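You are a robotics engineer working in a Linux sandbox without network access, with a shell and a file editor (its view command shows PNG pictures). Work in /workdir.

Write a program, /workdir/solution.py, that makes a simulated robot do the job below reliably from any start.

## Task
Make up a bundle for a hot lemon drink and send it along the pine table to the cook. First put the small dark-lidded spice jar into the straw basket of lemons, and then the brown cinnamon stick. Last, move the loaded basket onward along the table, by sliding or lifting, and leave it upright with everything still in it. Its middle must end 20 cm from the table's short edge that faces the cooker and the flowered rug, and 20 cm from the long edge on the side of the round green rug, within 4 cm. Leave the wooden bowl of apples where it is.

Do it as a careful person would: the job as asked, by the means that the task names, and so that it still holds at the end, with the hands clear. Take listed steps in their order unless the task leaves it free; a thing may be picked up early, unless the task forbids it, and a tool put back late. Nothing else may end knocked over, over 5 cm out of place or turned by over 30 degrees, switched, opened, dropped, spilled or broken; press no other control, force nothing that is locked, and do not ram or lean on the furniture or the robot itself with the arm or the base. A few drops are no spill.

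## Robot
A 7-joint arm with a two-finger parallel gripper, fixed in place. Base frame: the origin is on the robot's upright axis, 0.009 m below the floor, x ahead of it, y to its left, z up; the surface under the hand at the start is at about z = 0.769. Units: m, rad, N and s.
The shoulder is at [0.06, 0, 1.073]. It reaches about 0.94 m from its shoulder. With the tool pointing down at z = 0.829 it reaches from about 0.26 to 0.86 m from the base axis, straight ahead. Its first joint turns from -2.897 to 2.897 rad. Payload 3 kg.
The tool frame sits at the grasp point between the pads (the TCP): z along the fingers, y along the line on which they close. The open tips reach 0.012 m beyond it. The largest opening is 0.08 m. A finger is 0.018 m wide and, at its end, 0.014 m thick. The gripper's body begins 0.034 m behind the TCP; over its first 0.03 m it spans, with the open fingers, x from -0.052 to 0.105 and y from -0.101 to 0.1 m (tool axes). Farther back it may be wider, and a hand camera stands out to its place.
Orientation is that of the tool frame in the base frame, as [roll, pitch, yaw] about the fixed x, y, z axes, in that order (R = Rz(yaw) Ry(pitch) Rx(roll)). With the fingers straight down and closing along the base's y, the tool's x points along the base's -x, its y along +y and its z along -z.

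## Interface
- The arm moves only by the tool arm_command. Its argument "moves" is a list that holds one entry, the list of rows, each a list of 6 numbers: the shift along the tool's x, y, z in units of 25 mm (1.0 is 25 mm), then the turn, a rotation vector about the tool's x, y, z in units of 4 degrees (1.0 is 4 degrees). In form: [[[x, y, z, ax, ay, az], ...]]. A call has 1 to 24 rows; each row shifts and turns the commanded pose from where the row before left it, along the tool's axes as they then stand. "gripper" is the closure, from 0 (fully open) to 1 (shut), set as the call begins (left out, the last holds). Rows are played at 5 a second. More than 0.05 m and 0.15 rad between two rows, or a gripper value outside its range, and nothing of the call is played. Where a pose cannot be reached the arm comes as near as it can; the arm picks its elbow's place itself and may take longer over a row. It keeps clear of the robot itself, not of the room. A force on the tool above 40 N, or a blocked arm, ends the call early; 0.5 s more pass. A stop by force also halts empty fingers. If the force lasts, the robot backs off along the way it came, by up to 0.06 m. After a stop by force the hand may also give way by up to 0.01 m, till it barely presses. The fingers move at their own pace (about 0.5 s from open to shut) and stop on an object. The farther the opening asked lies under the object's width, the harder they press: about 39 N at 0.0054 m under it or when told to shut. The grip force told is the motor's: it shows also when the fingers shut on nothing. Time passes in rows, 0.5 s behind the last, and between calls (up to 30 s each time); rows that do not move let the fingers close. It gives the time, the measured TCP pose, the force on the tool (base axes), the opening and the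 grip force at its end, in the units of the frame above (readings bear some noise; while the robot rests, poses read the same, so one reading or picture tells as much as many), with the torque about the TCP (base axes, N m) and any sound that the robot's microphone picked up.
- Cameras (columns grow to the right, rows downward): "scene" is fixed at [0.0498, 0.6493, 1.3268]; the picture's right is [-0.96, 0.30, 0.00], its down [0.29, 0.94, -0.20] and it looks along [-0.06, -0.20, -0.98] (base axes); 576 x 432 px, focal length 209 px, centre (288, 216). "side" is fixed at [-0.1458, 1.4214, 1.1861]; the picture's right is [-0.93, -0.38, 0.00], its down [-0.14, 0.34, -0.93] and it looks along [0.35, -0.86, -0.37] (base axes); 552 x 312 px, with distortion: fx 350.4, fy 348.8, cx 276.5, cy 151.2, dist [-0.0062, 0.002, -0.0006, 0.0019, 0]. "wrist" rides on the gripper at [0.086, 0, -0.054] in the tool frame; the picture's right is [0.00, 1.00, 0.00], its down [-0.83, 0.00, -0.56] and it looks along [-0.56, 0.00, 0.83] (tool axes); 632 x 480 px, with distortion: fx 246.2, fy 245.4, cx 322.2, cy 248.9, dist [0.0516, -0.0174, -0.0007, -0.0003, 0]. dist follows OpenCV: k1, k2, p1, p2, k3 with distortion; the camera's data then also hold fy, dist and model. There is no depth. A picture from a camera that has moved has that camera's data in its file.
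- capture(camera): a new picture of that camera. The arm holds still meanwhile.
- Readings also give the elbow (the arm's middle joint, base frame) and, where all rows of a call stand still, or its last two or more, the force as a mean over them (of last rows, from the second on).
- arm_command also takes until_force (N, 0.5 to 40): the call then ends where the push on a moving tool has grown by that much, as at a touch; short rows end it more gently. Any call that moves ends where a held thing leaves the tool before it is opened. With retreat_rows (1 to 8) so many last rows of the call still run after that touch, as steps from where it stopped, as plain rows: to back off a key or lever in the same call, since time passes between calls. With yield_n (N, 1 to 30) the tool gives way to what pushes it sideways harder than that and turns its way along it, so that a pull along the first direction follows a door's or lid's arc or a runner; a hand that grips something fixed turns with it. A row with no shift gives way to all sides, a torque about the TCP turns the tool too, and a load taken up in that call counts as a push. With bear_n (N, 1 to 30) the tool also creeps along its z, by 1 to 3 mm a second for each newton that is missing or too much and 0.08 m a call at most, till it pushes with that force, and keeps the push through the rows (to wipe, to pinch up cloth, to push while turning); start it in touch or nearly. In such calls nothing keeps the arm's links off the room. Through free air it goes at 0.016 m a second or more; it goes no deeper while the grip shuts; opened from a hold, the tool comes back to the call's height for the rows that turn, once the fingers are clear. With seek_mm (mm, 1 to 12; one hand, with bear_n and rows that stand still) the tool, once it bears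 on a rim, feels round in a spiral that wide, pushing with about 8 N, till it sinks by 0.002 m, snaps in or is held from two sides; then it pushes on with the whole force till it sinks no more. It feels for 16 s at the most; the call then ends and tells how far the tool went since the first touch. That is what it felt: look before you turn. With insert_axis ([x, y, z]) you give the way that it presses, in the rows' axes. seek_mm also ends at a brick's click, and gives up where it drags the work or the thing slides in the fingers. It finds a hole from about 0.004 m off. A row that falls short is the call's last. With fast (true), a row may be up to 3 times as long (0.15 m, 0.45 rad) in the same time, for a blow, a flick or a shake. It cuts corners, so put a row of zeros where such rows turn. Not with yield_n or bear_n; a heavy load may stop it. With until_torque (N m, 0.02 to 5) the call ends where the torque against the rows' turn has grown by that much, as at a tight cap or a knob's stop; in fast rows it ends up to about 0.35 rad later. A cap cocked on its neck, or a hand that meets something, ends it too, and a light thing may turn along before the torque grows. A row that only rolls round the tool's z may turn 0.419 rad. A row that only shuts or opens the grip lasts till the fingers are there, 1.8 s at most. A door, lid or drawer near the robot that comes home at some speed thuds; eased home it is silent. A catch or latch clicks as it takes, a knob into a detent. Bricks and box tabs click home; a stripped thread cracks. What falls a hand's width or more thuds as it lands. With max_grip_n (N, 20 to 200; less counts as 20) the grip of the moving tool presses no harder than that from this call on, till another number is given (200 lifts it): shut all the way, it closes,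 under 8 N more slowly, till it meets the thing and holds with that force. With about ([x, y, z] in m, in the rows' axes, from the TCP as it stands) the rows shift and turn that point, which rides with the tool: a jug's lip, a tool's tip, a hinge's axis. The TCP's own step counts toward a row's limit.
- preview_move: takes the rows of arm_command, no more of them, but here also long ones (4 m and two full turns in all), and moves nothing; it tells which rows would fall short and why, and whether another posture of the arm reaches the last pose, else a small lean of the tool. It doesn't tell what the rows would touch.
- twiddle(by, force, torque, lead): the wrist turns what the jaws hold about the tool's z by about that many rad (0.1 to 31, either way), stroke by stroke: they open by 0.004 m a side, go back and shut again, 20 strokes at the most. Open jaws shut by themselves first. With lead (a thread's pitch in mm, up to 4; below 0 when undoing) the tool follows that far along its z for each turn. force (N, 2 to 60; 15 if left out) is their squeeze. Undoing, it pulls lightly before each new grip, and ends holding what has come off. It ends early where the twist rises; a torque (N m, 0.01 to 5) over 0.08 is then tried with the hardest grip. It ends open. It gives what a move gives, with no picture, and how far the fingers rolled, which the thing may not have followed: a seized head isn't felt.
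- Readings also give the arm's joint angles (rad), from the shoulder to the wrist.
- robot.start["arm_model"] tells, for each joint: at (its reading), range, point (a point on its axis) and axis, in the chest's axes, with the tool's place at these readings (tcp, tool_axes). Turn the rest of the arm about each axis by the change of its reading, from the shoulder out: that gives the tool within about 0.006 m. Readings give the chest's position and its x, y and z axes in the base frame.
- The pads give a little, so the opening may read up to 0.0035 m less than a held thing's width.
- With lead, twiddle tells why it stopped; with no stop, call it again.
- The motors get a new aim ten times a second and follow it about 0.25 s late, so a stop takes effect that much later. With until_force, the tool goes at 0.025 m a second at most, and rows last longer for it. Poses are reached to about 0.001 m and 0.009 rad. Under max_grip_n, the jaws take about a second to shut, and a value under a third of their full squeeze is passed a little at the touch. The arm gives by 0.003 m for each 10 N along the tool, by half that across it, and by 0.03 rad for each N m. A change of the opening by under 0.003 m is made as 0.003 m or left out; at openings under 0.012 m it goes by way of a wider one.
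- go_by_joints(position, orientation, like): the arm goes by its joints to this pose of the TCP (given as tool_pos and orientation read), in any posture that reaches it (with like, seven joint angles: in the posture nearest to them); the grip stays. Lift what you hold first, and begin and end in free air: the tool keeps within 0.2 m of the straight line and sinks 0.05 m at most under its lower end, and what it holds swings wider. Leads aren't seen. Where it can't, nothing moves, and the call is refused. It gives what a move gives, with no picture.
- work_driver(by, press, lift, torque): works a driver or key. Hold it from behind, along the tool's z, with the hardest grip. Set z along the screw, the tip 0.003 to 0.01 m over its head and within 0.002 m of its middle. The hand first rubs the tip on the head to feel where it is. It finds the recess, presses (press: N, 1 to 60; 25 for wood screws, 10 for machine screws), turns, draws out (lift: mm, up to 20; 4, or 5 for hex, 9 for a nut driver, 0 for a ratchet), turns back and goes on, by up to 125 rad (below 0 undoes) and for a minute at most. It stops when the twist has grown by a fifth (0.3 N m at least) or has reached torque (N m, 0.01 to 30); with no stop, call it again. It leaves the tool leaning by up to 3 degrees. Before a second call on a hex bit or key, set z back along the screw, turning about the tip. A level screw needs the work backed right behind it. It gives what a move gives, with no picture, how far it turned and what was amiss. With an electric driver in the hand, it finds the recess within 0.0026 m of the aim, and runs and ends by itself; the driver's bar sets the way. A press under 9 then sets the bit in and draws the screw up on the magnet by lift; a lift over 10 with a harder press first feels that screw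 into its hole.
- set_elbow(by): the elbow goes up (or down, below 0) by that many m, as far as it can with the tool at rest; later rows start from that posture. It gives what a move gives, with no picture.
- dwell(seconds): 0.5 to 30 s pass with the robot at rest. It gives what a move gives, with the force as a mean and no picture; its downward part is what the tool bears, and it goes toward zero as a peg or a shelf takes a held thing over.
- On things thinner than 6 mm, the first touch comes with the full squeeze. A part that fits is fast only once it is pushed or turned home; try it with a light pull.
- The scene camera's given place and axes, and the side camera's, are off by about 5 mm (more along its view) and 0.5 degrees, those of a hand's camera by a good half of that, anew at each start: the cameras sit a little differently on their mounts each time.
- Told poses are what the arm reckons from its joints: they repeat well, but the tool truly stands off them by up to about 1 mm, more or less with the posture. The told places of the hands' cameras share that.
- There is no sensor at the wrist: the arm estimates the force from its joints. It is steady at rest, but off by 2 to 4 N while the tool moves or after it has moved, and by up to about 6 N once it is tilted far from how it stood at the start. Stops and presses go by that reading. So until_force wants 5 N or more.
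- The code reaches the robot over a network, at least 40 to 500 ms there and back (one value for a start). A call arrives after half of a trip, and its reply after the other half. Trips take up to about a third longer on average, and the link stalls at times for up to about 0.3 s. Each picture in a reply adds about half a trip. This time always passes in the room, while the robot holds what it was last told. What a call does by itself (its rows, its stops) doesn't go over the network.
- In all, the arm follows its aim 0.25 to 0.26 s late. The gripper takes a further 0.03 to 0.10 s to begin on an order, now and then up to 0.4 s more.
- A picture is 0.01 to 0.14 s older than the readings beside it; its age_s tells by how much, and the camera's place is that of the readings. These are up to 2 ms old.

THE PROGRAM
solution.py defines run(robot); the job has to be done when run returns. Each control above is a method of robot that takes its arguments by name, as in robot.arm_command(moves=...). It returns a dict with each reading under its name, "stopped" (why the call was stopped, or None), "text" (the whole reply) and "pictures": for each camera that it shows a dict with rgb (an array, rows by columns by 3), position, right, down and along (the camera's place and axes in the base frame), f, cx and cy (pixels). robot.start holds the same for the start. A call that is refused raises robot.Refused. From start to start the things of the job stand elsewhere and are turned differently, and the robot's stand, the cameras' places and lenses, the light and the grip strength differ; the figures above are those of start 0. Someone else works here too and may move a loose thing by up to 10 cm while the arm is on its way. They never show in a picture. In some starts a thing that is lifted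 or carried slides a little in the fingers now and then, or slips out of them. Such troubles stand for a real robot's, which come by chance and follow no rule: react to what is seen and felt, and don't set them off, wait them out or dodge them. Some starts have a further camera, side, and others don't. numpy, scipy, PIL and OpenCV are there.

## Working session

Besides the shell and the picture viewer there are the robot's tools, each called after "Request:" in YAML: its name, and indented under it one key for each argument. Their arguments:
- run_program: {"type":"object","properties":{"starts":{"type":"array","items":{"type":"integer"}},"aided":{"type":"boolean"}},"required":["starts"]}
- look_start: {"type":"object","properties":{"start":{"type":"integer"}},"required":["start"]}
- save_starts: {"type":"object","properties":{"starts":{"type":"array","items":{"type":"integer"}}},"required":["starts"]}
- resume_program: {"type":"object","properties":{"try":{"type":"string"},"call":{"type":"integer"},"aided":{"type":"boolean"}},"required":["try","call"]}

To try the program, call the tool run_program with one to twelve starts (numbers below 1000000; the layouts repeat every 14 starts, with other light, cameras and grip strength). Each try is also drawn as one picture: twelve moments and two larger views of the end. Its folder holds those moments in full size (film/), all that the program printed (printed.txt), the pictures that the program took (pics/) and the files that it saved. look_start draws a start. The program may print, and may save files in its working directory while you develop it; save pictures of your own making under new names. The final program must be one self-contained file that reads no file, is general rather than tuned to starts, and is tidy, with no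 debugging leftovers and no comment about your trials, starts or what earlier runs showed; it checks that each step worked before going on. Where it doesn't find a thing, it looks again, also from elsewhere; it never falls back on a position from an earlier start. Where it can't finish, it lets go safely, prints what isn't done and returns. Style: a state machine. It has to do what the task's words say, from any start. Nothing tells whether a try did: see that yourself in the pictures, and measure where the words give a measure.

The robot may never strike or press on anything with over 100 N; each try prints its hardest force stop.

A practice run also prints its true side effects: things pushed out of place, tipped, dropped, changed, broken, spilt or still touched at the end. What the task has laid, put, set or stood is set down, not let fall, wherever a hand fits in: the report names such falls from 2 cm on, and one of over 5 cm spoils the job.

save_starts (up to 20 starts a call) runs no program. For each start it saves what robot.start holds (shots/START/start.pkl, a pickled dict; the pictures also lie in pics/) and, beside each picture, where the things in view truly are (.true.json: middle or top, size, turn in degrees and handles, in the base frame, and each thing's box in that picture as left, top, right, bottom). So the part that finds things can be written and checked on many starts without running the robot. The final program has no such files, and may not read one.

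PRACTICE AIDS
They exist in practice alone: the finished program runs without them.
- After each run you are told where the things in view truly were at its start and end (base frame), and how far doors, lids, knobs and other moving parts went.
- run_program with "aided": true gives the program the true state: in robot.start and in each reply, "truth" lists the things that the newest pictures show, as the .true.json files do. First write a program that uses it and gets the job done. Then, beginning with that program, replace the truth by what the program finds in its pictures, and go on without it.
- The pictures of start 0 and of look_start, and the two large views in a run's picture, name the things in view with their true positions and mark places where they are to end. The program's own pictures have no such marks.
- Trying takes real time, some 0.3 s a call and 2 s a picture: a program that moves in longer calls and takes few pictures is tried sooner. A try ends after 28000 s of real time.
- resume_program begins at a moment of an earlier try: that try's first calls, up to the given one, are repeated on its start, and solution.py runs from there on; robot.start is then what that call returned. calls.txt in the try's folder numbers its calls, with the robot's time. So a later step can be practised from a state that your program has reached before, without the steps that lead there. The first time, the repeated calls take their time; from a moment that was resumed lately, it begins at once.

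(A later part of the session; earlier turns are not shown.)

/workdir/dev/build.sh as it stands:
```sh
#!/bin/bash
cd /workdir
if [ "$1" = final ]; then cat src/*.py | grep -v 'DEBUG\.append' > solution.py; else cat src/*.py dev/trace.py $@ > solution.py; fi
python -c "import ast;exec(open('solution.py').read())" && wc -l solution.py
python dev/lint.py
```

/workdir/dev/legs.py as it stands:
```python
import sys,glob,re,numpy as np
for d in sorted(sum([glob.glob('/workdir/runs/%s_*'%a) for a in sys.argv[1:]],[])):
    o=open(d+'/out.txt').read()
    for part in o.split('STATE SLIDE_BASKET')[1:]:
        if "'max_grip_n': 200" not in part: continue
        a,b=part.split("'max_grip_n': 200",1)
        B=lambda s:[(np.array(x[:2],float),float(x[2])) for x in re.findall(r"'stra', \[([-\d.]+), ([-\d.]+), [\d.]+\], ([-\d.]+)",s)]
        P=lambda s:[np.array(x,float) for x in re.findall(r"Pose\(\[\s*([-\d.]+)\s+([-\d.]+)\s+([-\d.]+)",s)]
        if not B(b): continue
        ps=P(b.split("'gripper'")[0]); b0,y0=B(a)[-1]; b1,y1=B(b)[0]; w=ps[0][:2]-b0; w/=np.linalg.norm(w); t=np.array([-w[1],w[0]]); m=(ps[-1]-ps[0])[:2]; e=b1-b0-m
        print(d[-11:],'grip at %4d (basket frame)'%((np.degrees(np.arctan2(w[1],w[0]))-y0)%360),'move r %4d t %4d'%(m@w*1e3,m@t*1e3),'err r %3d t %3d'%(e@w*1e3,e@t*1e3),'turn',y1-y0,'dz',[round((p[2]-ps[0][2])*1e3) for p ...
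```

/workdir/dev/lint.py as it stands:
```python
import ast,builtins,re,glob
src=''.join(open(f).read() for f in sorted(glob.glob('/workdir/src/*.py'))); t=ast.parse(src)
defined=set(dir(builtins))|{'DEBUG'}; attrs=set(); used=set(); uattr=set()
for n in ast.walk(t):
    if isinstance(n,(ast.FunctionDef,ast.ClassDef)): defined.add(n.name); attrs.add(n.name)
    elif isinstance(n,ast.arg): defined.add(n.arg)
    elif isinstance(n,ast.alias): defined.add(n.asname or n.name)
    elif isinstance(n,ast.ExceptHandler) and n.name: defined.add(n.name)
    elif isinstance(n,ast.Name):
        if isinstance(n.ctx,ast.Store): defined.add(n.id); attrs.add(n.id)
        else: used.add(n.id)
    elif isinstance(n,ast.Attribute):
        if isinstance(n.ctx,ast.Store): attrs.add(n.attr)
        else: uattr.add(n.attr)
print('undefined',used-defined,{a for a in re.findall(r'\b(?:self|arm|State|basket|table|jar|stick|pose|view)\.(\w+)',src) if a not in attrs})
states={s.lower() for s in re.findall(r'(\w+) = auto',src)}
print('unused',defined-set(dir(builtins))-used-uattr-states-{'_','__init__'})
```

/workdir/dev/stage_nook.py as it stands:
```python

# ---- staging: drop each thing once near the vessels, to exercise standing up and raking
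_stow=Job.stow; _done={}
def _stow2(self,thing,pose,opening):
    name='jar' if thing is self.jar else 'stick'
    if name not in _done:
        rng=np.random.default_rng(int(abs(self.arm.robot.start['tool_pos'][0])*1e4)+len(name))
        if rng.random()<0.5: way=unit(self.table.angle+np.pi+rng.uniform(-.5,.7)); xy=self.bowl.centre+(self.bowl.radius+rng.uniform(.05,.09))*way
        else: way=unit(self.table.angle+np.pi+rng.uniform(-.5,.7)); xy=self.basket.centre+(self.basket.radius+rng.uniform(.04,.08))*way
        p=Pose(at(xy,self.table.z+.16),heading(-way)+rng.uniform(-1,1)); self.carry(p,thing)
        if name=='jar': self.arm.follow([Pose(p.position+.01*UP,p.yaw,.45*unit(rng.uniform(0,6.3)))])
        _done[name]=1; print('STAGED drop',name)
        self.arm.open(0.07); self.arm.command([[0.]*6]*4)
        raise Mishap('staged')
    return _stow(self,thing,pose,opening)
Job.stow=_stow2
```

```bash
cd /workdir && python dev/legs.py 022 | cut -c1-200 | head -30; sed -i 's/\.45\*unit/.8*unit/; s/rng.uniform(.05,.09)/rng.uniform(.05,.09)-.02*(name=="stick")/; s/rng.uniform(.04,.08)/rng.uniform(.04,.08)-.01*(name=="stick")/; s/\.8\*unit(rng.uniform(0,6.3))/.8*unit(bearing(xy)+rng.uniform(1.4,4.9))/' dev/stage_nook.py && dev/build.sh dev/stage_nook.py
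```

```text
22_start139 grip at  268 (basket frame) move r -566 t -244 err r   2 t   0 turn 0.0 dz [0, 4, 1, 1, 2, 2, 2]
22_start140 grip at  269 (basket frame) move r -575 t -243 err r   4 t   0 turn 0.0 dz [0, 5, 2, 2, 2, 3, 3]
22_start143 grip at  213 (basket frame) move r   94 t  -76 err r  -1 t -13 turn 6.0 dz [0]
22_start143 grip at  280 (basket frame) move r -367 t  -52 err r   1 t -21 turn 13.0 dz [1, 5, 2, 2]
22_start143 grip at   60 (basket frame) move r   96 t  -17 err r   0 t -10 turn 5.0 dz [0]
22_start143 grip at  122 (basket frame) move r   40 t -136 err r   0 t   7 turn -4.0 dz [0, 4]
22_start144 grip at  270 (basket frame) move r -587 t -222 err r   4 t   0 turn 0.0 dz [0, 4, 2, 2, 2, 2, 2]
22_start145 grip at  263 (basket frame) move r -550 t -299 err r   3 t  14 turn -7.0 dz [0, 5, 2, 2, 2, 2, 2]
22_start146 grip at  275 (basket frame) move r -595 t -175 err r   0 t -13 turn 7.0 dz [1, 6, 2, 1, 1, 1, 3]
1763 solution.py
undefined set() set()
unused set()
```

Request:
run_program:
  starts: [141,142,147,148,149,150,151,152]
  aided: true

```text
start 141: the program ran to its end; ended at 388 s after 235 calls; force stops 0; side effects: none; picture: runs/023_start141/film.png
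truly, at the start (base frame, m): cloves jar middle [0.409, 0.405, 0.797], turned 40.0 degrees; straw basket middle [0.596, 0.534, 0.781], turned 45.0 degrees; cinnamon quill middle [0.164, 0.495, 0.761], turned 131.0 degrees; pine table top [0.292, 0.47, 0.755], turned 45.0 degrees; red apple middle [0.334, 0.695, 0.822], turned -175.0 degrees
truly, at the end (base frame, m): cloves jar middle [0.044, 0.767, 0.802], turned 6.0 degrees; straw basket middle [0.034, 0.769, 0.781], turned 49.0 degrees; cinnamon quill middle [0.005, 0.73, 0.766], turned 171.0 degrees; pine table top [0.292, 0.47, 0.755], turned 45.0 degrees; lemon middle [-0.032, 0.749, 0.786], turned -124.0 degrees; lemon middle [-0.015, 0.807, 0.787], turned -160.0 degrees; lemon middle [0.068, 0.705, 0.786], turned -8.0 degrees; lemon middle [0.058, 0.825, 0.786], turned 124.0 degrees; lemon middle [0.102, 0.761, 0.788], turned 52.0 degrees; red apple middle [0.334, 0.695, 0.822], turned -175.0 degrees; teak fruit bowl middle [0.385, 0.699, 0.799], turned 45.0 degrees; red apple middle [0.406, 0.744, 0.822], turned 65.0 degrees
STAGED drop jar
STOW_JAR: staged.
STAGED drop stick
STOW_STICK: staged.
The jar and the stick are in the basket, which stands 0.8 cm from the cook's place.

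start 142: the program ran to its end; ended at 327 s after 232 calls; force stops 0; side effects: none; picture: runs/023_start142/film.png
truly, at the start (base frame, m): cloves jar middle [0.419, 0.454, 0.809], turned -102.0 degrees; straw basket middle [0.576, 0.577, 0.792], turned 49.0 degrees; cinnamon quill middle [0.369, 0.324, 0.772], turned -15.0 degrees; pine table top [0.278, 0.489, 0.766], turned 49.0 degrees
truly, at the end (base frame, m): cloves jar middle [-0.004, 0.776, 0.813], turned -83.0 degrees; straw basket middle [-0.013, 0.775, 0.792], turned 49.0 degrees; cinnamon quill middle [-0.046, 0.73, 0.777], turned -18.0 degrees; pine table top [0.278, 0.489, 0.766], turned 49.0 degrees; lemon middle [-0.078, 0.756, 0.796], turned -129.0 degrees; lemon middle [0.006, 0.713, 0.797], turned -19.0 degrees; lemon middle [-0.063, 0.814, 0.798], turned -163.0 degrees; lemon middle [0.053, 0.771, 0.799], turned 52.0 degrees; lemon middle [0.009, 0.835, 0.797], turned 124.0 degrees; red apple middle [0.302, 0.717, 0.833], turned -171.0 degrees; teak fruit bowl middle [0.352, 0.725, 0.81], turned 49.0 degrees; red apple middle [0.37, 0.771, 0.833], turned 69.0 degrees
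STAGED drop jar
STOW_JAR: staged.
STAGED drop stick
STOW_STICK: staged.
The jar and the stick are in the basket, which stands 0.3 cm from the cook's place.

start 147: the program ran to its end; ended at 267 s after 187 calls; force stops 0; side effects: cloves jar was dropped, not set down; cloves jar was let fall 13 cm into its place; picture: runs/023_start147/film.png
truly, at the start (base frame, m): cloves jar middle [0.549, 0.289, 0.799], turned -146.0 degrees; straw basket middle [0.57, 0.535, 0.783], turned 45.0 degrees; cinnamon quill middle [0.163, 0.583, 0.762], turned 120.0 degrees; pine table top [0.266, 0.47, 0.756], turned 45.0 degrees; red apple middle [0.308, 0.695, 0.823], turned -175.0 degrees
truly, at the end (base frame, m): cloves jar middle [0.222, 0.606, 0.778], turned -156.0 degrees; straw basket middle [0.57, 0.535, 0.783], turned 45.0 degrees; cinnamon quill middle [0.163, 0.583, 0.762], turned 120.0 degrees; pine table top [0.266, 0.47, 0.756], turned 45.0 degrees; lemon middle [0.521, 0.581, 0.789], turned -168.0 degrees; lemon middle [0.51, 0.503, 0.788], turned -96.0 degrees; lemon middle [0.571, 0.467, 0.789], turned -45.0 degrees; lemon middle [0.599, 0.596, 0.788], turned 120.0 degrees; lemon middle [0.638, 0.53, 0.791], turned 55.0 degrees; red apple middle [0.394, 0.664, 0.825], turned -45.0 degrees; red apple middle [0.38, 0.744, 0.823], turned 65.0 degrees; teak fruit bowl middle [0.358, 0.699, 0.8], turned 45.0 degrees; red apple middle [0.308, 0.695, 0.823], turned -175.0 degrees
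STAGED drop jar
STOW_JAR: staged.
STAND_JAR_UP: the hand can't get at the thing.
Stopped, as FIND_JAR was tried too often. Not done: putting the jar into the basket; putting the stick into the basket; moving the basket to the cook.

start 148: the program ran to its end; ended at 353 s after 231 calls; force stops 0; side effects: none; picture: runs/023_start148/film.png
truly, at the start (base frame, m): cloves jar middle [0.351, -0.285, 0.802], turned -174.0 degrees; straw basket middle [0.463, -0.58, 0.784], turned -45.0 degrees; cinnamon quill middle [0.206, -0.243, 0.766], turned -36.0 degrees; pine table top [0.397, -0.275, 0.76], turned -45.0 degrees; lemon middle [0.432, -0.524, 0.789], turned 174.0 degrees; lemon middle [0.401, -0.592, 0.79], turned -114.0 degrees; red apple middle [0.591, -0.402, 0.828], turned -135.0 degrees; lemon middle [0.505, -0.534, 0.79], turned 102.0 degrees; red apple middle [0.622, -0.316, 0.826], turned 95.0 degrees; teak fruit bowl middle [0.626, -0.367, 0.804], turned -45.0 degrees; lemon middle [0.454, -0.643, 0.792], turned -42.0 degrees; lemon middle [0.519, -0.606, 0.79], turned 30.0 degrees; red apple middle [0.671, -0.388, 0.826], turned -25.0 degrees
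truly, at the end (base frame, m): cloves jar middle [0.711, -0.009, 0.807], turned 152.0 degrees; straw basket middle [0.7, -0.011, 0.784], turned -45.0 degrees; cinnamon quill middle [0.654, -0.033, 0.77], turned 143.0 degrees; pine table top [0.397, -0.275, 0.76], turned -45.0 degrees; lemon middle [0.67, 0.045, 0.789], turned 175.0 degrees; lemon middle [0.635, -0.002, 0.79], turned -150.0 degrees; lemon middle [0.743, 0.036, 0.79], turned 102.0 degrees; lemon middle [0.698, -0.075, 0.792], turned -32.0 degrees; lemon middle [0.758, -0.036, 0.79], turned 30.0 degrees; red apple middle [0.654, -0.293, 0.826], turned 94.0 degrees; teak fruit bowl middle [0.657, -0.344, 0.804], turned -46.0 degrees; red apple middle [0.702, -0.365, 0.826], turned -26.0 degrees; red apple middle [0.622, -0.378, 0.828], turned -136.0 degrees
STAGED drop jar
STOW_JAR: staged.
STOW_STICK: the thing slipped out of the fingers.
STAGED drop stick
STOW_STICK: staged.
The jar and the stick are in the basket, which stands 0.1 cm from the cook's place.

start 149: the program ran to its end; ended at 439 s after 262 calls; force stops 0; side effects: none; picture: runs/023_start149/film.png
truly, at the start (base frame, m): cloves jar middle [0.495, 0.041, 0.809], turned -53.0 degrees; straw basket middle [0.724, -0.013, 0.793], turned 3.0 degrees; cinnamon quill middle [0.38, 0.343, 0.773], turned -81.0 degrees; pine table top [0.455, 0.144, 0.766], turned 3.0 degrees
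truly, at the end (base frame, m): cloves jar middle [0.465, 0.537, 0.814], turned -71.0 degrees; straw basket middle [0.454, 0.541, 0.793], turned 8.0 degrees; cinnamon quill middle [0.4, 0.53, 0.778], turned -56.0 degrees; pine table top [0.455, 0.144, 0.766], turned 3.0 degrees; lemon middle [0.391, 0.568, 0.798], turned -158.0 degrees; lemon middle [0.443, 0.608, 0.799], turned 155.0 degrees; lemon middle [0.43, 0.478, 0.799], turned -52.0 degrees; lemon middle [0.503, 0.493, 0.801], turned 11.0 degrees; lemon middle [0.513, 0.573, 0.798], turned 83.0 degrees; red apple middle [0.637, 0.283, 0.833], turned 143.0 degrees; teak fruit bowl middle [0.677, 0.252, 0.81], turned 3.0 degrees; red apple middle [0.723, 0.271, 0.833], turned 23.0 degrees
STAGED drop jar
STOW_JAR: staged.
STAND_JAR_UP: the thing slipped out of the fingers.
STAGED drop stick
STOW_STICK: staged.
The jar and the stick are in the basket, which stands 0.9 cm from the cook's place.

start 150: the program ran to its end; ended at 382 s after 278 calls; force stops 0; side effects: none; picture: runs/023_start150/film.png
truly, at the start (base frame, m): cloves jar middle [0.24, 0.449, 0.808], turned -21.0 degrees; straw basket middle [0.612, 0.462, 0.792], turned 38.0 degrees; cinnamon quill middle [0.225, 0.38, 0.771], turned -144.0 degrees; pine table top [0.302, 0.432, 0.766], turned 38.0 degrees; red apple middle [0.45, 0.61, 0.834], turned -52.0 degrees; red apple middle [0.368, 0.651, 0.833], turned 178.0 degrees; lemon middle [0.55, 0.437, 0.797], turned -103.0 degrees; lemon middle [0.569, 0.512, 0.798], turned -175.0 degrees; teak fruit bowl middle [0.419, 0.649, 0.81], turned 38.0 degrees; lemon middle [0.617, 0.397, 0.798], turned -31.0 degrees; red apple middle [0.445, 0.691, 0.833],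 turned 58.0 degrees
truly, at the end (base frame, m): cloves jar middle [0.608, 0.47, 0.813], turned -94.0 degrees; straw basket middle [0.612, 0.462, 0.792], turned 38.0 degrees; cinnamon quill middle [0.555, 0.342, 0.771], turned 78.0 degrees; pine table top [0.302, 0.432, 0.766], turned 38.0 degrees; red apple middle [0.368, 0.651, 0.833], turned 178.0 degrees
STAGED drop jar
STOW_JAR: staged.
STAND_JAR_UP: the thing slipped out of the fingers.
STAGED drop stick
STOW_STICK: staged.
Stopped, as the stick is nowhere to be seen. Not done: putting the stick into the basket; moving the basket to the cook.

start 151: the program ran to its end; ended at 315 s after 198 calls; force stops 0; side effects: none; picture: runs/023_start151/film.png
truly, at the start (base frame, m): cloves jar middle [0.618, 0.285, 0.803], turned -69.0 degrees; straw basket middle [0.579, 0.548, 0.786], turned 48.0 degrees; cinnamon quill middle [0.323, 0.311, 0.767], turned -44.0 degrees; pine table top [0.28, 0.463, 0.76], turned 48.0 degrees; red apple middle [0.307, 0.691, 0.827], turned -172.0 degrees; red apple middle [0.394, 0.665, 0.829], turned -42.0 degrees; teak fruit bowl middle [0.357, 0.698, 0.805], turned 48.0 degrees; red apple middle [0.375, 0.744, 0.827], turned 68.0 degrees
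truly, at the end (base frame, m): cloves jar middle [0.279, 0.564, 0.782], turned -159.0 degrees; straw basket middle [0.578, 0.548, 0.786], turned 48.0 degrees; cinnamon quill middle [0.323, 0.311, 0.767], turned -44.0 degrees; pine table top [0.28, 0.463, 0.76], turned 48.0 degrees; lemon middle [0.529, 0.589, 0.792], turned -165.0 degrees; lemon middle [0.513, 0.53, 0.791], turned -129.0 degrees; lemon middle [0.602, 0.608, 0.792], turned 123.0 degrees; lemon middle [0.595, 0.485, 0.792], turned -21.0 degrees; lemon middle [0.644, 0.543, 0.794], turned 51.0 degrees; red apple middle [0.425, 0.678, 0.829], turned -38.0 degrees; teak fruit bowl middle [0.386, 0.708, 0.805], turned 53.0 degrees; red apple middle [0.4, 0.755, 0.827], turned 73.0 degrees; red apple middle [0.337, 0.697, 0.827], turned -168.0 degrees
STOW_JAR: the arm fell short of its aim.
STAND_JAR_UP: the hand can't get at the thing.
Stopped, as FIND_JAR was tried too often. Not done: putting the jar into the basket; putting the stick into the basket; moving the basket to the cook.

start 152: the program ran to its end; ended at 469 s after 319 calls; force stops 0; side effects: none; picture: runs/023_start152/film.png
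truly, at the start (base frame, m): cloves jar middle [0.461, -0.083, 0.808], turned -23.0 degrees; straw basket middle [0.745, 0.065, 0.791], turned 6.0 degrees; cinnamon quill middle [0.488, 0.159, 0.772], turned 130.0 degrees; pine table top [0.466, 0.203, 0.766], turned 6.0 degrees
truly, at the end (base frame, m): cloves jar middle [0.458, 0.594, 0.813], turned -4.0 degrees; straw basket middle [0.452, 0.599, 0.791], turned 12.0 degrees; cinnamon quill middle [0.403, 0.593, 0.777], turned 127.0 degrees; pine table top [0.466, 0.203, 0.766], turned 6.0 degrees; lemon middle [0.388, 0.626, 0.796], turned -162.0 degrees; lemon middle [0.435, 0.661, 0.797], turned 161.0 degrees; lemon middle [0.431, 0.538, 0.796], turned -48.0 degrees; lemon middle [0.497, 0.556, 0.798], turned 14.0 degrees; lemon middle [0.503, 0.632, 0.796], turned 87.0 degrees; red apple middle [0.639, 0.354, 0.832], turned 146.0 degrees; teak fruit bowl middle [0.681, 0.325, 0.81], turned 6.0 degrees; red apple middle [0.726, 0.347, 0.832], turned 26.0 degrees
STAGED drop jar
STOW_JAR: staged.
STAND_JAR_UP: the thing slipped out of the fingers.
STAGED drop stick
STOW_STICK: staged.
The jar and the stick are in the basket, which stands 0.8 cm from the cook's place.
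```

```bash
cd /workdir && ls && wc -l src/*.py && cat dev/build.sh && ls runs | tail -12
```

```text
data
dev
pics
runs
shots
solution.py
src
src_bak1
start0
tmp
   91 src/00_head.py
   66 src/10_geometry.py
   59 src/12_bodies.py
   97 src/15_hand.py
  171 src/20_view.py
  162 src/30_table.py
   98 src/40_jar.py
  104 src/45_basket.py
  120 src/50_stick.py
  196 src/60_plans.py
  124 src/70_arm.py
  412 src/80_job.py
 1700 total
#!/bin/bash
cd /workdir
if [ "$1" = final ]; then cat src/*.py | grep -v 'DEBUG\.append' > solution.py; else cat src/*.py dev/trace.py $@ > solution.py; fi
python -c "import ast;exec(open('solution.py').read())" && wc -l solution.py
python dev/lint.py
022_start143
022_start144
022_start145
022_start146
023_start141
023_start142
023_start147
023_start148
023_start149
023_start150
023_start151
023_start152
```

```bash
cd /workdir && cat src/80_job.py
```

```text
# ------------------------------------------------------------------ the job


class State(Enum):
    SURVEY = auto()
    GAUGE_TABLE = auto()
    TAKE_STOCK = auto()
    MAKE_ROOM = auto()
    FIND_JAR = auto()
    STAND_JAR_UP = auto()
    TAKE_JAR = auto()
    STOW_JAR = auto()
    FIND_STICK = auto()
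    TAKE_STICK = auto()
    STOW_STICK = auto()
    SLIDE_BASKET = auto()
    RECOVER = auto()
    DONE = auto()


class Job:
    """The state machine. Each state has a method of its name, which returns the next state."""

    VISITS = {State.SURVEY: 3, State.TAKE_STOCK: 30}
    USUAL_VISITS = 12

    def __init__(self, robot):
        self.arm = Arm(robot)
        self.visits, self.reseatings = Counter(), Counter()
        self.table = self.goal = self.bowl = self.basket = self.jar = self.stick = None
        self.surveyed, self.rim_grip = False, None
        self.views, self.doubted = [], []

    def run(self):
        state = State.SURVEY
        try:
            while state is not State.DONE:
                state = self.step(state)
        except Stuck as reason:
            self.let_go()
            print(f"Stopped, as {reason}. Not done: {'; '.join(self.undone())}.")
        else:
            print("The jar and the stick are in the basket, which stands "
                  f"{100 * self.off_goal():.1f} cm from the cook's place.")

    def step(self, state):
        self.visits[state] += 1
        if self.visits[state] > self.VISITS.get(state, self.USUAL_VISITS):
            raise Stuck(f"{state.name} was tried too often")
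        try:
            return getattr(self, state.name.lower())()
        except Mishap as mishap:
            print(f"{state.name}: {mishap}.")
            return State.RECOVER if self.surveyed else State.SURVEY

    def undone(self):
        steps = [f"putting the {name} into the basket"
                 for name, thing in (("jar", self.jar), ("stick", self.stick))
                 if not (self.basket and self.basket.holds(thing))]
        if not self.basket or self.off_goal() > GOAL_TOLERANCE:
            steps.append("moving the basket to the cook")
        return steps or ["the last check"]

    # States.

    def survey(self):
        """Find the table, the cook's end of it, and roughly what stands on it."""
        turn = (0.0, 0.9, -0.9)[self.visits[State.SURVEY] - 1] or bearing(self.arm.pose.position)
        self.arm.follow([self.arm.pose.at_height(SURVEY_Z)], gripper=0.0)
        shots = []
        for yaw in np.clip(turn, -1.2, 1.2) + np.array([0.45, 0, -0.45]):
            self.arm.follow([Pose(at(SHOULDER[:2] + 0.42 * unit(yaw), SURVEY_Z), yaw)])
            shots.append(self.arm.shot())
        self.arm.mount = find_mount([View(*shot, Mount()) for shot in shots])
        views = [View(*shot, self.arm.mount) for shot in shots]
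        table = find_table(views)
        if table is None:
            raise Mishap("the table doesn't show")

        for station, turn in ((-0.4, -1.2), (-0.4, 0), (-0.13, 0), (0.13, 0), (0.4, 0), (0.4, 1.2)):
            self.arm.follow([Pose(at(table.point(0.05, station), SURVEY_Z), table.angle + turn)])
            views.append(self.arm.view())
        table = find_table(views)
        if table is None or None in table.ends:
            raise Mishap("the table's edges don't show")
        self.table, self.goal = table, find_goal(views, table)
        if self.goal is None:
            raise Mishap("the two rugs don't show")

        self.arm.uncramp(bearing(table.middle))
        self.bowl = self.spot_bowl(views) or self.locate("bowl", table.middle)
        self.basket = self.spot_basket(views) or self.locate("basket", table.middle)
        self.jar = self.spot_jar(views) or self.locate("jar", table.middle)
        self.stick = self.spot_stick(views[4:8]) or self.locate("stick", table.middle)
        return State.GAUGE_TABLE

    def gauge_table(self):
        """Measure the top's height exactly, from close views of an open place."""
        spot = open_spot(self.table, [self.bowl, self.basket, self.jar, self.stick])
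        pose = Pose(at(spot, self.table.z + GAUGE_LOOK), bearing(spot))
        self.travel(pose)
        views = []
        for shift in (-0.04, 0, 0.04):
            self.arm.follow([pose.shifted(at(shift * self.table.across, 0))])
            views.append(self.arm.view())
        z = find_height(views, Grid(spot, 0.05, 0.001), self.table.z)
        if abs(z - self.table.z) > 0.011:
            raise Mishap("the table's height is in doubt")
        self.table.z = z
        self.bowl = self.locate("bowl", self.bowl.centre, FAR_LOOK)
        self.surveyed = True
        return State.TAKE_STOCK

    def take_stock(self):
        """Look into the basket and pick the first step that isn't done."""
        self.basket = self.locate("basket", self.basket.centre)
        jar = self.spot_jar(self.views)
        if not self.basket.holds(jar):
            tight = plan_jar(self.basket, self.bowl, self.stick.span)[1] < 0.002
            return State.MAKE_ROOM if tight and self.visits[State.MAKE_ROOM] < 2 else State.FIND_JAR
        self.jar = jar
        if not self.jar_stowed():
            return State.FIND_JAR
        stick = self.spot_stick(self.views) if self.basket.holds(self.stick) else None
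        if not self.basket.holds(stick):
            return State.FIND_STICK
        self.stick = stick
        return self.after_loading() if self.stick_stowed() else State.FIND_STICK

    def make_room(self):
        """Ease two lemons apart, so that both things can be set down on the basket's floor."""
        pose, _ = self.reachable([(pose, 0.0) for pose in spreading_poses(self.basket)
                                  if clearance(pose, 0.045, [self.bowl, self.jar]) > 0.005])
        if pose is None:
            return State.FIND_JAR
        self.travel(pose.backed(0.06), 0.0)
        if not self.seems_moved(self.basket, basket_stays):
            self.arm.feel(pose)
            self.arm.open(0.028 + 0.008 * self.visits[State.MAKE_ROOM])
            self.arm.open(self.arm.opening - 0.008)
        return State.TAKE_STOCK

    def find_jar(self):
        self.jar = self.locate("jar", self.jar.centre)
        if self.jar_stowed():
            return State.FIND_STICK
        self.reseatings["jar"] += self.basket.holds(self.jar)
        return State.TAKE_JAR if self.jar.tilt < UPRIGHT_TILT else State.STAND_JAR_UP

    def stand_jar_up(self):
        """Set the fallen jar on its foot in an open place, or at least lay it handily there."""
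        pose, opening = self.reachable(ranked(fallen_jar_grasps(self.jar), [self.bowl, self.basket]))
        if pose is None:
            self.rake_out(self.jar)
            return State.FIND_JAR
        spot = at(open_spot(self.table, [self.bowl, self.basket, self.stick]), self.table.z)
        rest = max(jar_rests(self.jar, pose, spot),
                   key=lambda each: (each.in_reach(), self.arm.reaches(self.way_to(each))))
        if not self.grasp_jar(pose, opening):
            return State.FIND_JAR
        self.carry(rest.shifted(0.04 * UP), self.jar)
        self.set_down(rest, 0.02)
        self.arm.open()
        self.arm.follow([self.arm.pose.backed(0.06)], SLOW)
        return State.TAKE_STOCK

    def take_jar(self):
        grasps = ranked(jar_grasps(self.jar, self.table), [self.bowl])
        pose, opening = self.reachable(grasps)
        if pose is None:
            raise Mishap("the hand can't get at the jar")
        return State.STOW_JAR if self.grasp_jar(pose, opening) else State.FIND_JAR

    def stow_jar(self):
        spot, _ = plan_jar(self.basket, self.bowl, self.stick.span)
        pose = Pose(at(spot, self.table.z + BASKET_FLOOR + JAR_LENGTH - JAR_GRIP), bearing(spot))
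        return State.TAKE_STOCK if self.stow(self.jar, pose, 0.058) else State.STOW_JAR

    def find_stick(self):
        self.stick = self.locate("stick", self.stick.centre)
        if self.stick_stowed():
            return self.after_loading()
        self.reseatings["stick"] += self.basket.holds(self.stick)
        return State.TAKE_STICK

    def take_stick(self):
        grasps = ranked(stick_grasps(self.stick, self.table), [self.bowl, self.basket, self.jar])
        pose, opening = self.reachable(grasps)
        if pose is None:
            self.rake_out(self.stick)
            return State.FIND_STICK
        self.travel(pose.backed(0.03), opening)
        if self.seems_moved(self.stick, stick_stays):
            return State.FIND_STICK
        self.arm.feel(pose)
        if self.seems_moved(self.stick, stick_stays):
            return State.FIND_STICK
        self.arm.shut(SOFT_GRIP, (0.007, 0.018), self.stick)
        return State.STOW_STICK

    def stow_stick(self):
        pose = plan_stick(self.basket, self.bowl, self.stick.span, self.jar)
        return State.TAKE_STOCK if self.stow(self.stick, pose, STICK_RELEASE) else State.STOW_STICK

    def slide_basket(self):
        """Pinch the rim and slide the basket round the bowl, as far as this grip allows."""
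        if self.off_goal() > self.basket.radius:
            self.bowl = self.locate("bowl", self.bowl.centre, FAR_LOOK)
        path = route(self.basket.centre, self.goal, self.table, self.bowl, self.basket.radius + 0.015)
        for pose, slide in rim_grips(self.basket, self.bowl, self.jar, path, self.rim_grip)[:12]:
            if self.arm.reaches(self.way_to(pose) + slide[::-8][::-1]):
                break
        else:
            raise Mishap("no place on the rim is free and in reach")
        self.travel(pose.backed(0.06), RIM_OPENING)
        if self.seems_moved(self.basket, basket_stays):
            return State.TAKE_STOCK
        if self.arm.feel(pose) and length(self.arm.pose.position - pose.position) > 0.008:
            raise Mishap("the fingers don't get down over the rim")
        self.arm.shut(FIRM_GRIP, (0.003, 0.02))
        self.rim_grip = pose
        offset = self.arm.pose.position - pose.position + 0.002 * UP
        try:
            for first in range(0, len(slide), 5):
                self.arm.follow([each.shifted(offset) for each in slide[first:first + 5]], SLOW)
                offset += ARM_GIVE * max(self.arm.reading["force"][2] - 3, 0) * UP
        finally:
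            moved = self.arm.pose.position - pose.position
            self.basket.centre, self.stick.middle = self.basket.centre + moved[:2], self.stick.middle + moved
        self.arm.open(RIM_OPENING)
        self.arm.follow([self.arm.pose.backed(0.07)], SLOW)
        return State.TAKE_STOCK

    def recover(self):
        self.let_go()
        if self.arm.cramped:
            with contextlib.suppress(Mishap):
                self.arm.follow([self.arm.pose.at_height(self.table.z + FAR_LOOK)], STEADY)
            if self.arm.pose.position[2] > self.table.z + TRAVEL_HEIGHT + 0.015:
                self.arm.uncramp(bearing(self.table.middle))
        return State.TAKE_STOCK

    # Looking.

    def spot_bowl(self, views):
        return find_bowl(views, self.table)

    def spot_basket(self, views):
        return find_basket(views, self.table, self.spot_jar(views))

    def spot_jar(self, views):
        return find_jar(views, self.table)

    def spot_stick(self, views):
        return find_stick(views, self.table, self.basket, [self.bowl, self.jar])

    def look_at(self, spot, height):
        """Two views of a place, from side by side."""
        yaw, z = bearing(spot), self.table.z + height
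        farthest = 0.075 + np.sqrt(0.705**2 - (z + 0.207 - SHOULDER[2]) ** 2)
        distance = np.clip(length(spot - SHOULDER[:2]) - 0.1 * height, 0.29, farthest)
        views = []
        for side in (-1, 1):
            xy = SHOULDER[:2] + distance * unit(yaw) + side * 0.18 * height * left_of(unit(yaw))
            self.travel(Pose(at(xy, z), yaw), None if self.arm.load else FULL_OPENING)
            views.append(self.arm.view())
        return views

    def locate(self, name, spot, close=CLOSE_LOOK):
        """Measure a thing from right above. If it doesn't show, look around and along the table."""
        stations = np.linspace(self.table.ends[0] + 0.2, self.table.ends[1] - 0.2, 4)
        near, far = ([(self.table.point(inset, station), FAR_LOOK) for station in stations]
                     for inset in (0.08, 0.4))
        around = [(spot + 0.12 * way, close) for way in CIRCLE[::12]]
        lookouts = [(spot, FAR_LOOK), *near, *around, *far, (spot, close)]
        height, checked = close, []
        while lookouts and len(checked) < 16:
            self.views = self.look_at(spot, height)
            thing = getattr(self, f"spot_{name}")(self.views)
            if height == close:
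                if thing and length(thing.centre - spot) < 0.04:
                    return thing
                checked.append(spot)
            fresh = thing and all(length(thing.centre - each) > 0.02 for each in checked)
            spot, height = (thing.centre, close) if fresh else lookouts.pop(0)
        setattr(self, name, None)
        raise Stuck(f"the {name} is nowhere to be seen")

    def seems_moved(self, thing, stays):
        """A last look before a touch. It gives way once two fuller looks have proved it wrong."""
        if stays(self.arm.view(), self.table, thing):
            return False
        self.doubted.append(thing.centre)
        return (length(self.doubted - thing.centre) < 0.006).sum() < 3

    def jar_stowed(self):
        """In the basket, and standing on its floor unless the hand has tried that in vain."""
        standing = self.basket.seats(self.jar) and self.jar.tilt < UPRIGHT_TILT
        return standing or (self.basket.holds(self.jar) and self.reseatings["jar"] > 1)

    def stick_stowed(self):
        return self.basket.seats(self.stick) or (self.basket.holds(self.stick)
                                                 and self.reseatings["stick"] > 1)

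    def off_goal(self):
        return length(self.basket.centre - self.goal)

    def after_loading(self):
        """Aim well inside the tolerance, but don't fuss over the basket for ever."""
        share = min(0.3 + 0.08 * self.visits[State.SLIDE_BASKET], 0.7)
        return State.DONE if self.off_goal() < share * GOAL_TOLERANCE else State.SLIDE_BASKET

    # Moving.

    def way_to(self, goal):
        """Up, across over everything on the table, and down."""
        z = self.table.z + TRAVEL_HEIGHT
        return [pose.at_height(z) for pose in (self.arm.pose, goal)
                if pose.position[2] < z - 0.005] + [goal]

    def travel(self, goal, opening=None):
        """Go to a pose; the fingers take their opening once they are above everything."""
        if self.arm.pose.position[2] < self.table.z + TRAVEL_HEIGHT - 0.005:
            self.arm.follow([self.arm.pose.at_height(self.table.z + TRAVEL_HEIGHT)], STEADY)
        if opening is not None and abs(opening - self.arm.opening) > 0.003:
            self.arm.open(opening)
        self.arm.follow(self.way_to(goal))

    def reachable(self, grasps):
        """The first of these poses and openings that the arm can get to, or two Nones."""
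        return next(((pose, opening) for pose, opening in grasps[:12]
                     if self.arm.reaches(self.way_to(pose.backed(0.04)) + [pose])), (None, None))

    def carry(self, goal, thing=None):
        """Lift the held thing, away from the table's edge, and take it round the bowl."""
        here, z = self.arm.pose, self.table.z + TRAVEL_HEIGHT
        inward = max(0.08 - self.table.inset(here.position[:2]), 0) * self.table.across
        start = here.shifted(at(inward, 0)).at_height(z)
        path = route(start.position[:2], goal.position[:2], self.table, self.bowl, 0.13)
        across = [replace(start.toward(goal, (i + 1) / len(path)), position=at(point, z))
                  for i, point in enumerate(path)]
        try:
            self.arm.follow([here.shifted(0.01 * UP), start], SLOW)
            self.arm.follow([*across, goal], STEADY)
        finally:
            if thing:
                thing.middle = at(self.arm.pose.position, thing.middle[2])

    def set_down(self, pose, doubt=0.006):
        """Lower the held thing till it rests. Returns how far above the pose that is."""
        if not self.arm.feel(pose.shifted(doubt * UP)):
            self.arm.feel(pose.shifted(-doubt * UP), CREEPING)
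        return self.arm.pose.position[2] - pose.position[2]

    def grasp_jar(self, pose, opening):
        """Grip the jar, unless it turns out to have moved."""
        self.travel(pose.backed(0.05), opening)
        if self.seems_moved(self.jar, jar_stays):
            return False
        if self.arm.feel(pose) and length(self.arm.pose.position - pose.position) > 0.008:
            raise Mishap("the fingers don't get down beside the jar")
        self.arm.shut(FIRM_GRIP, (0.036, 0.052), self.jar)
        return True

    def stow(self, thing, pose, opening):
        """Set the held thing down in the basket. False, and still holding, if it needs a new plan."""
        self.carry(pose.shifted(0.09 * UP), thing)
        patience = 0.02 + 0.005 * (self.visits[State.STOW_JAR] + self.visits[State.STOW_STICK])
        if not self.seems_moved(self.basket, basket_stays) and self.set_down(pose) < patience:
            self.arm.open(opening)
            self.arm.follow([pose.shifted(0.09 * UP)], SLOW)
            return True
        self.basket = self.locate("basket", self.basket.centre)
        self.jar = self.spot_jar(self.views) or self.jar
        return False

    def rake_out(self, rod):
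        """Draw a thing that lies too near a vessel to be gripped into the open."""
        vessels = [self.bowl, self.basket]
        pose, opening = self.reachable(ranked(rake_poses(rod, self.table, vessels), vessels))
        if pose is None or self.basket.holds(rod):
            raise Mishap("the hand can't get at the thing")
        self.travel(pose.backed(0.08), opening)
        self.arm.feel(pose)
        if opening > RAKE_GAP:
            self.arm.shut(SOFT_GRIP, (rod.radius, opening - 0.01))
        stroke = at(RAKE_STROKE * unit(heading(pose.lean)), 0)
        self.arm.follow([self.arm.pose.shifted(stroke)], GUARDED)
        self.arm.open(opening)
        rod.middle = rod.middle + stroke

    def let_go(self):
        """Set a carried thing down in an open place, open the fingers and lift the hand clear."""
        if not self.surveyed:
            return
        if self.arm.load:
            things = (self.bowl, self.basket, self.jar, self.stick)
            spot = open_spot(self.table, [thing for thing in things if thing])
            z = self.table.z + max(self.arm.load[0][:, 2].max(), TIP)
            with contextlib.suppress(Mishap):
                self.carry(Pose(at(spot, z + 0.06), bearing(spot)))
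            with contextlib.suppress(Mishap):
                if self.arm.load:
                    self.set_down(self.arm.pose.at_height(z), 0.02)
        with contextlib.suppress(Mishap):
            if self.arm.least_opening:
                self.arm.open(self.arm.opening + 0.016)
            self.arm.follow([self.arm.pose.backed(0.05)], SLOW)


def run(robot):
    Job(robot).run()
```

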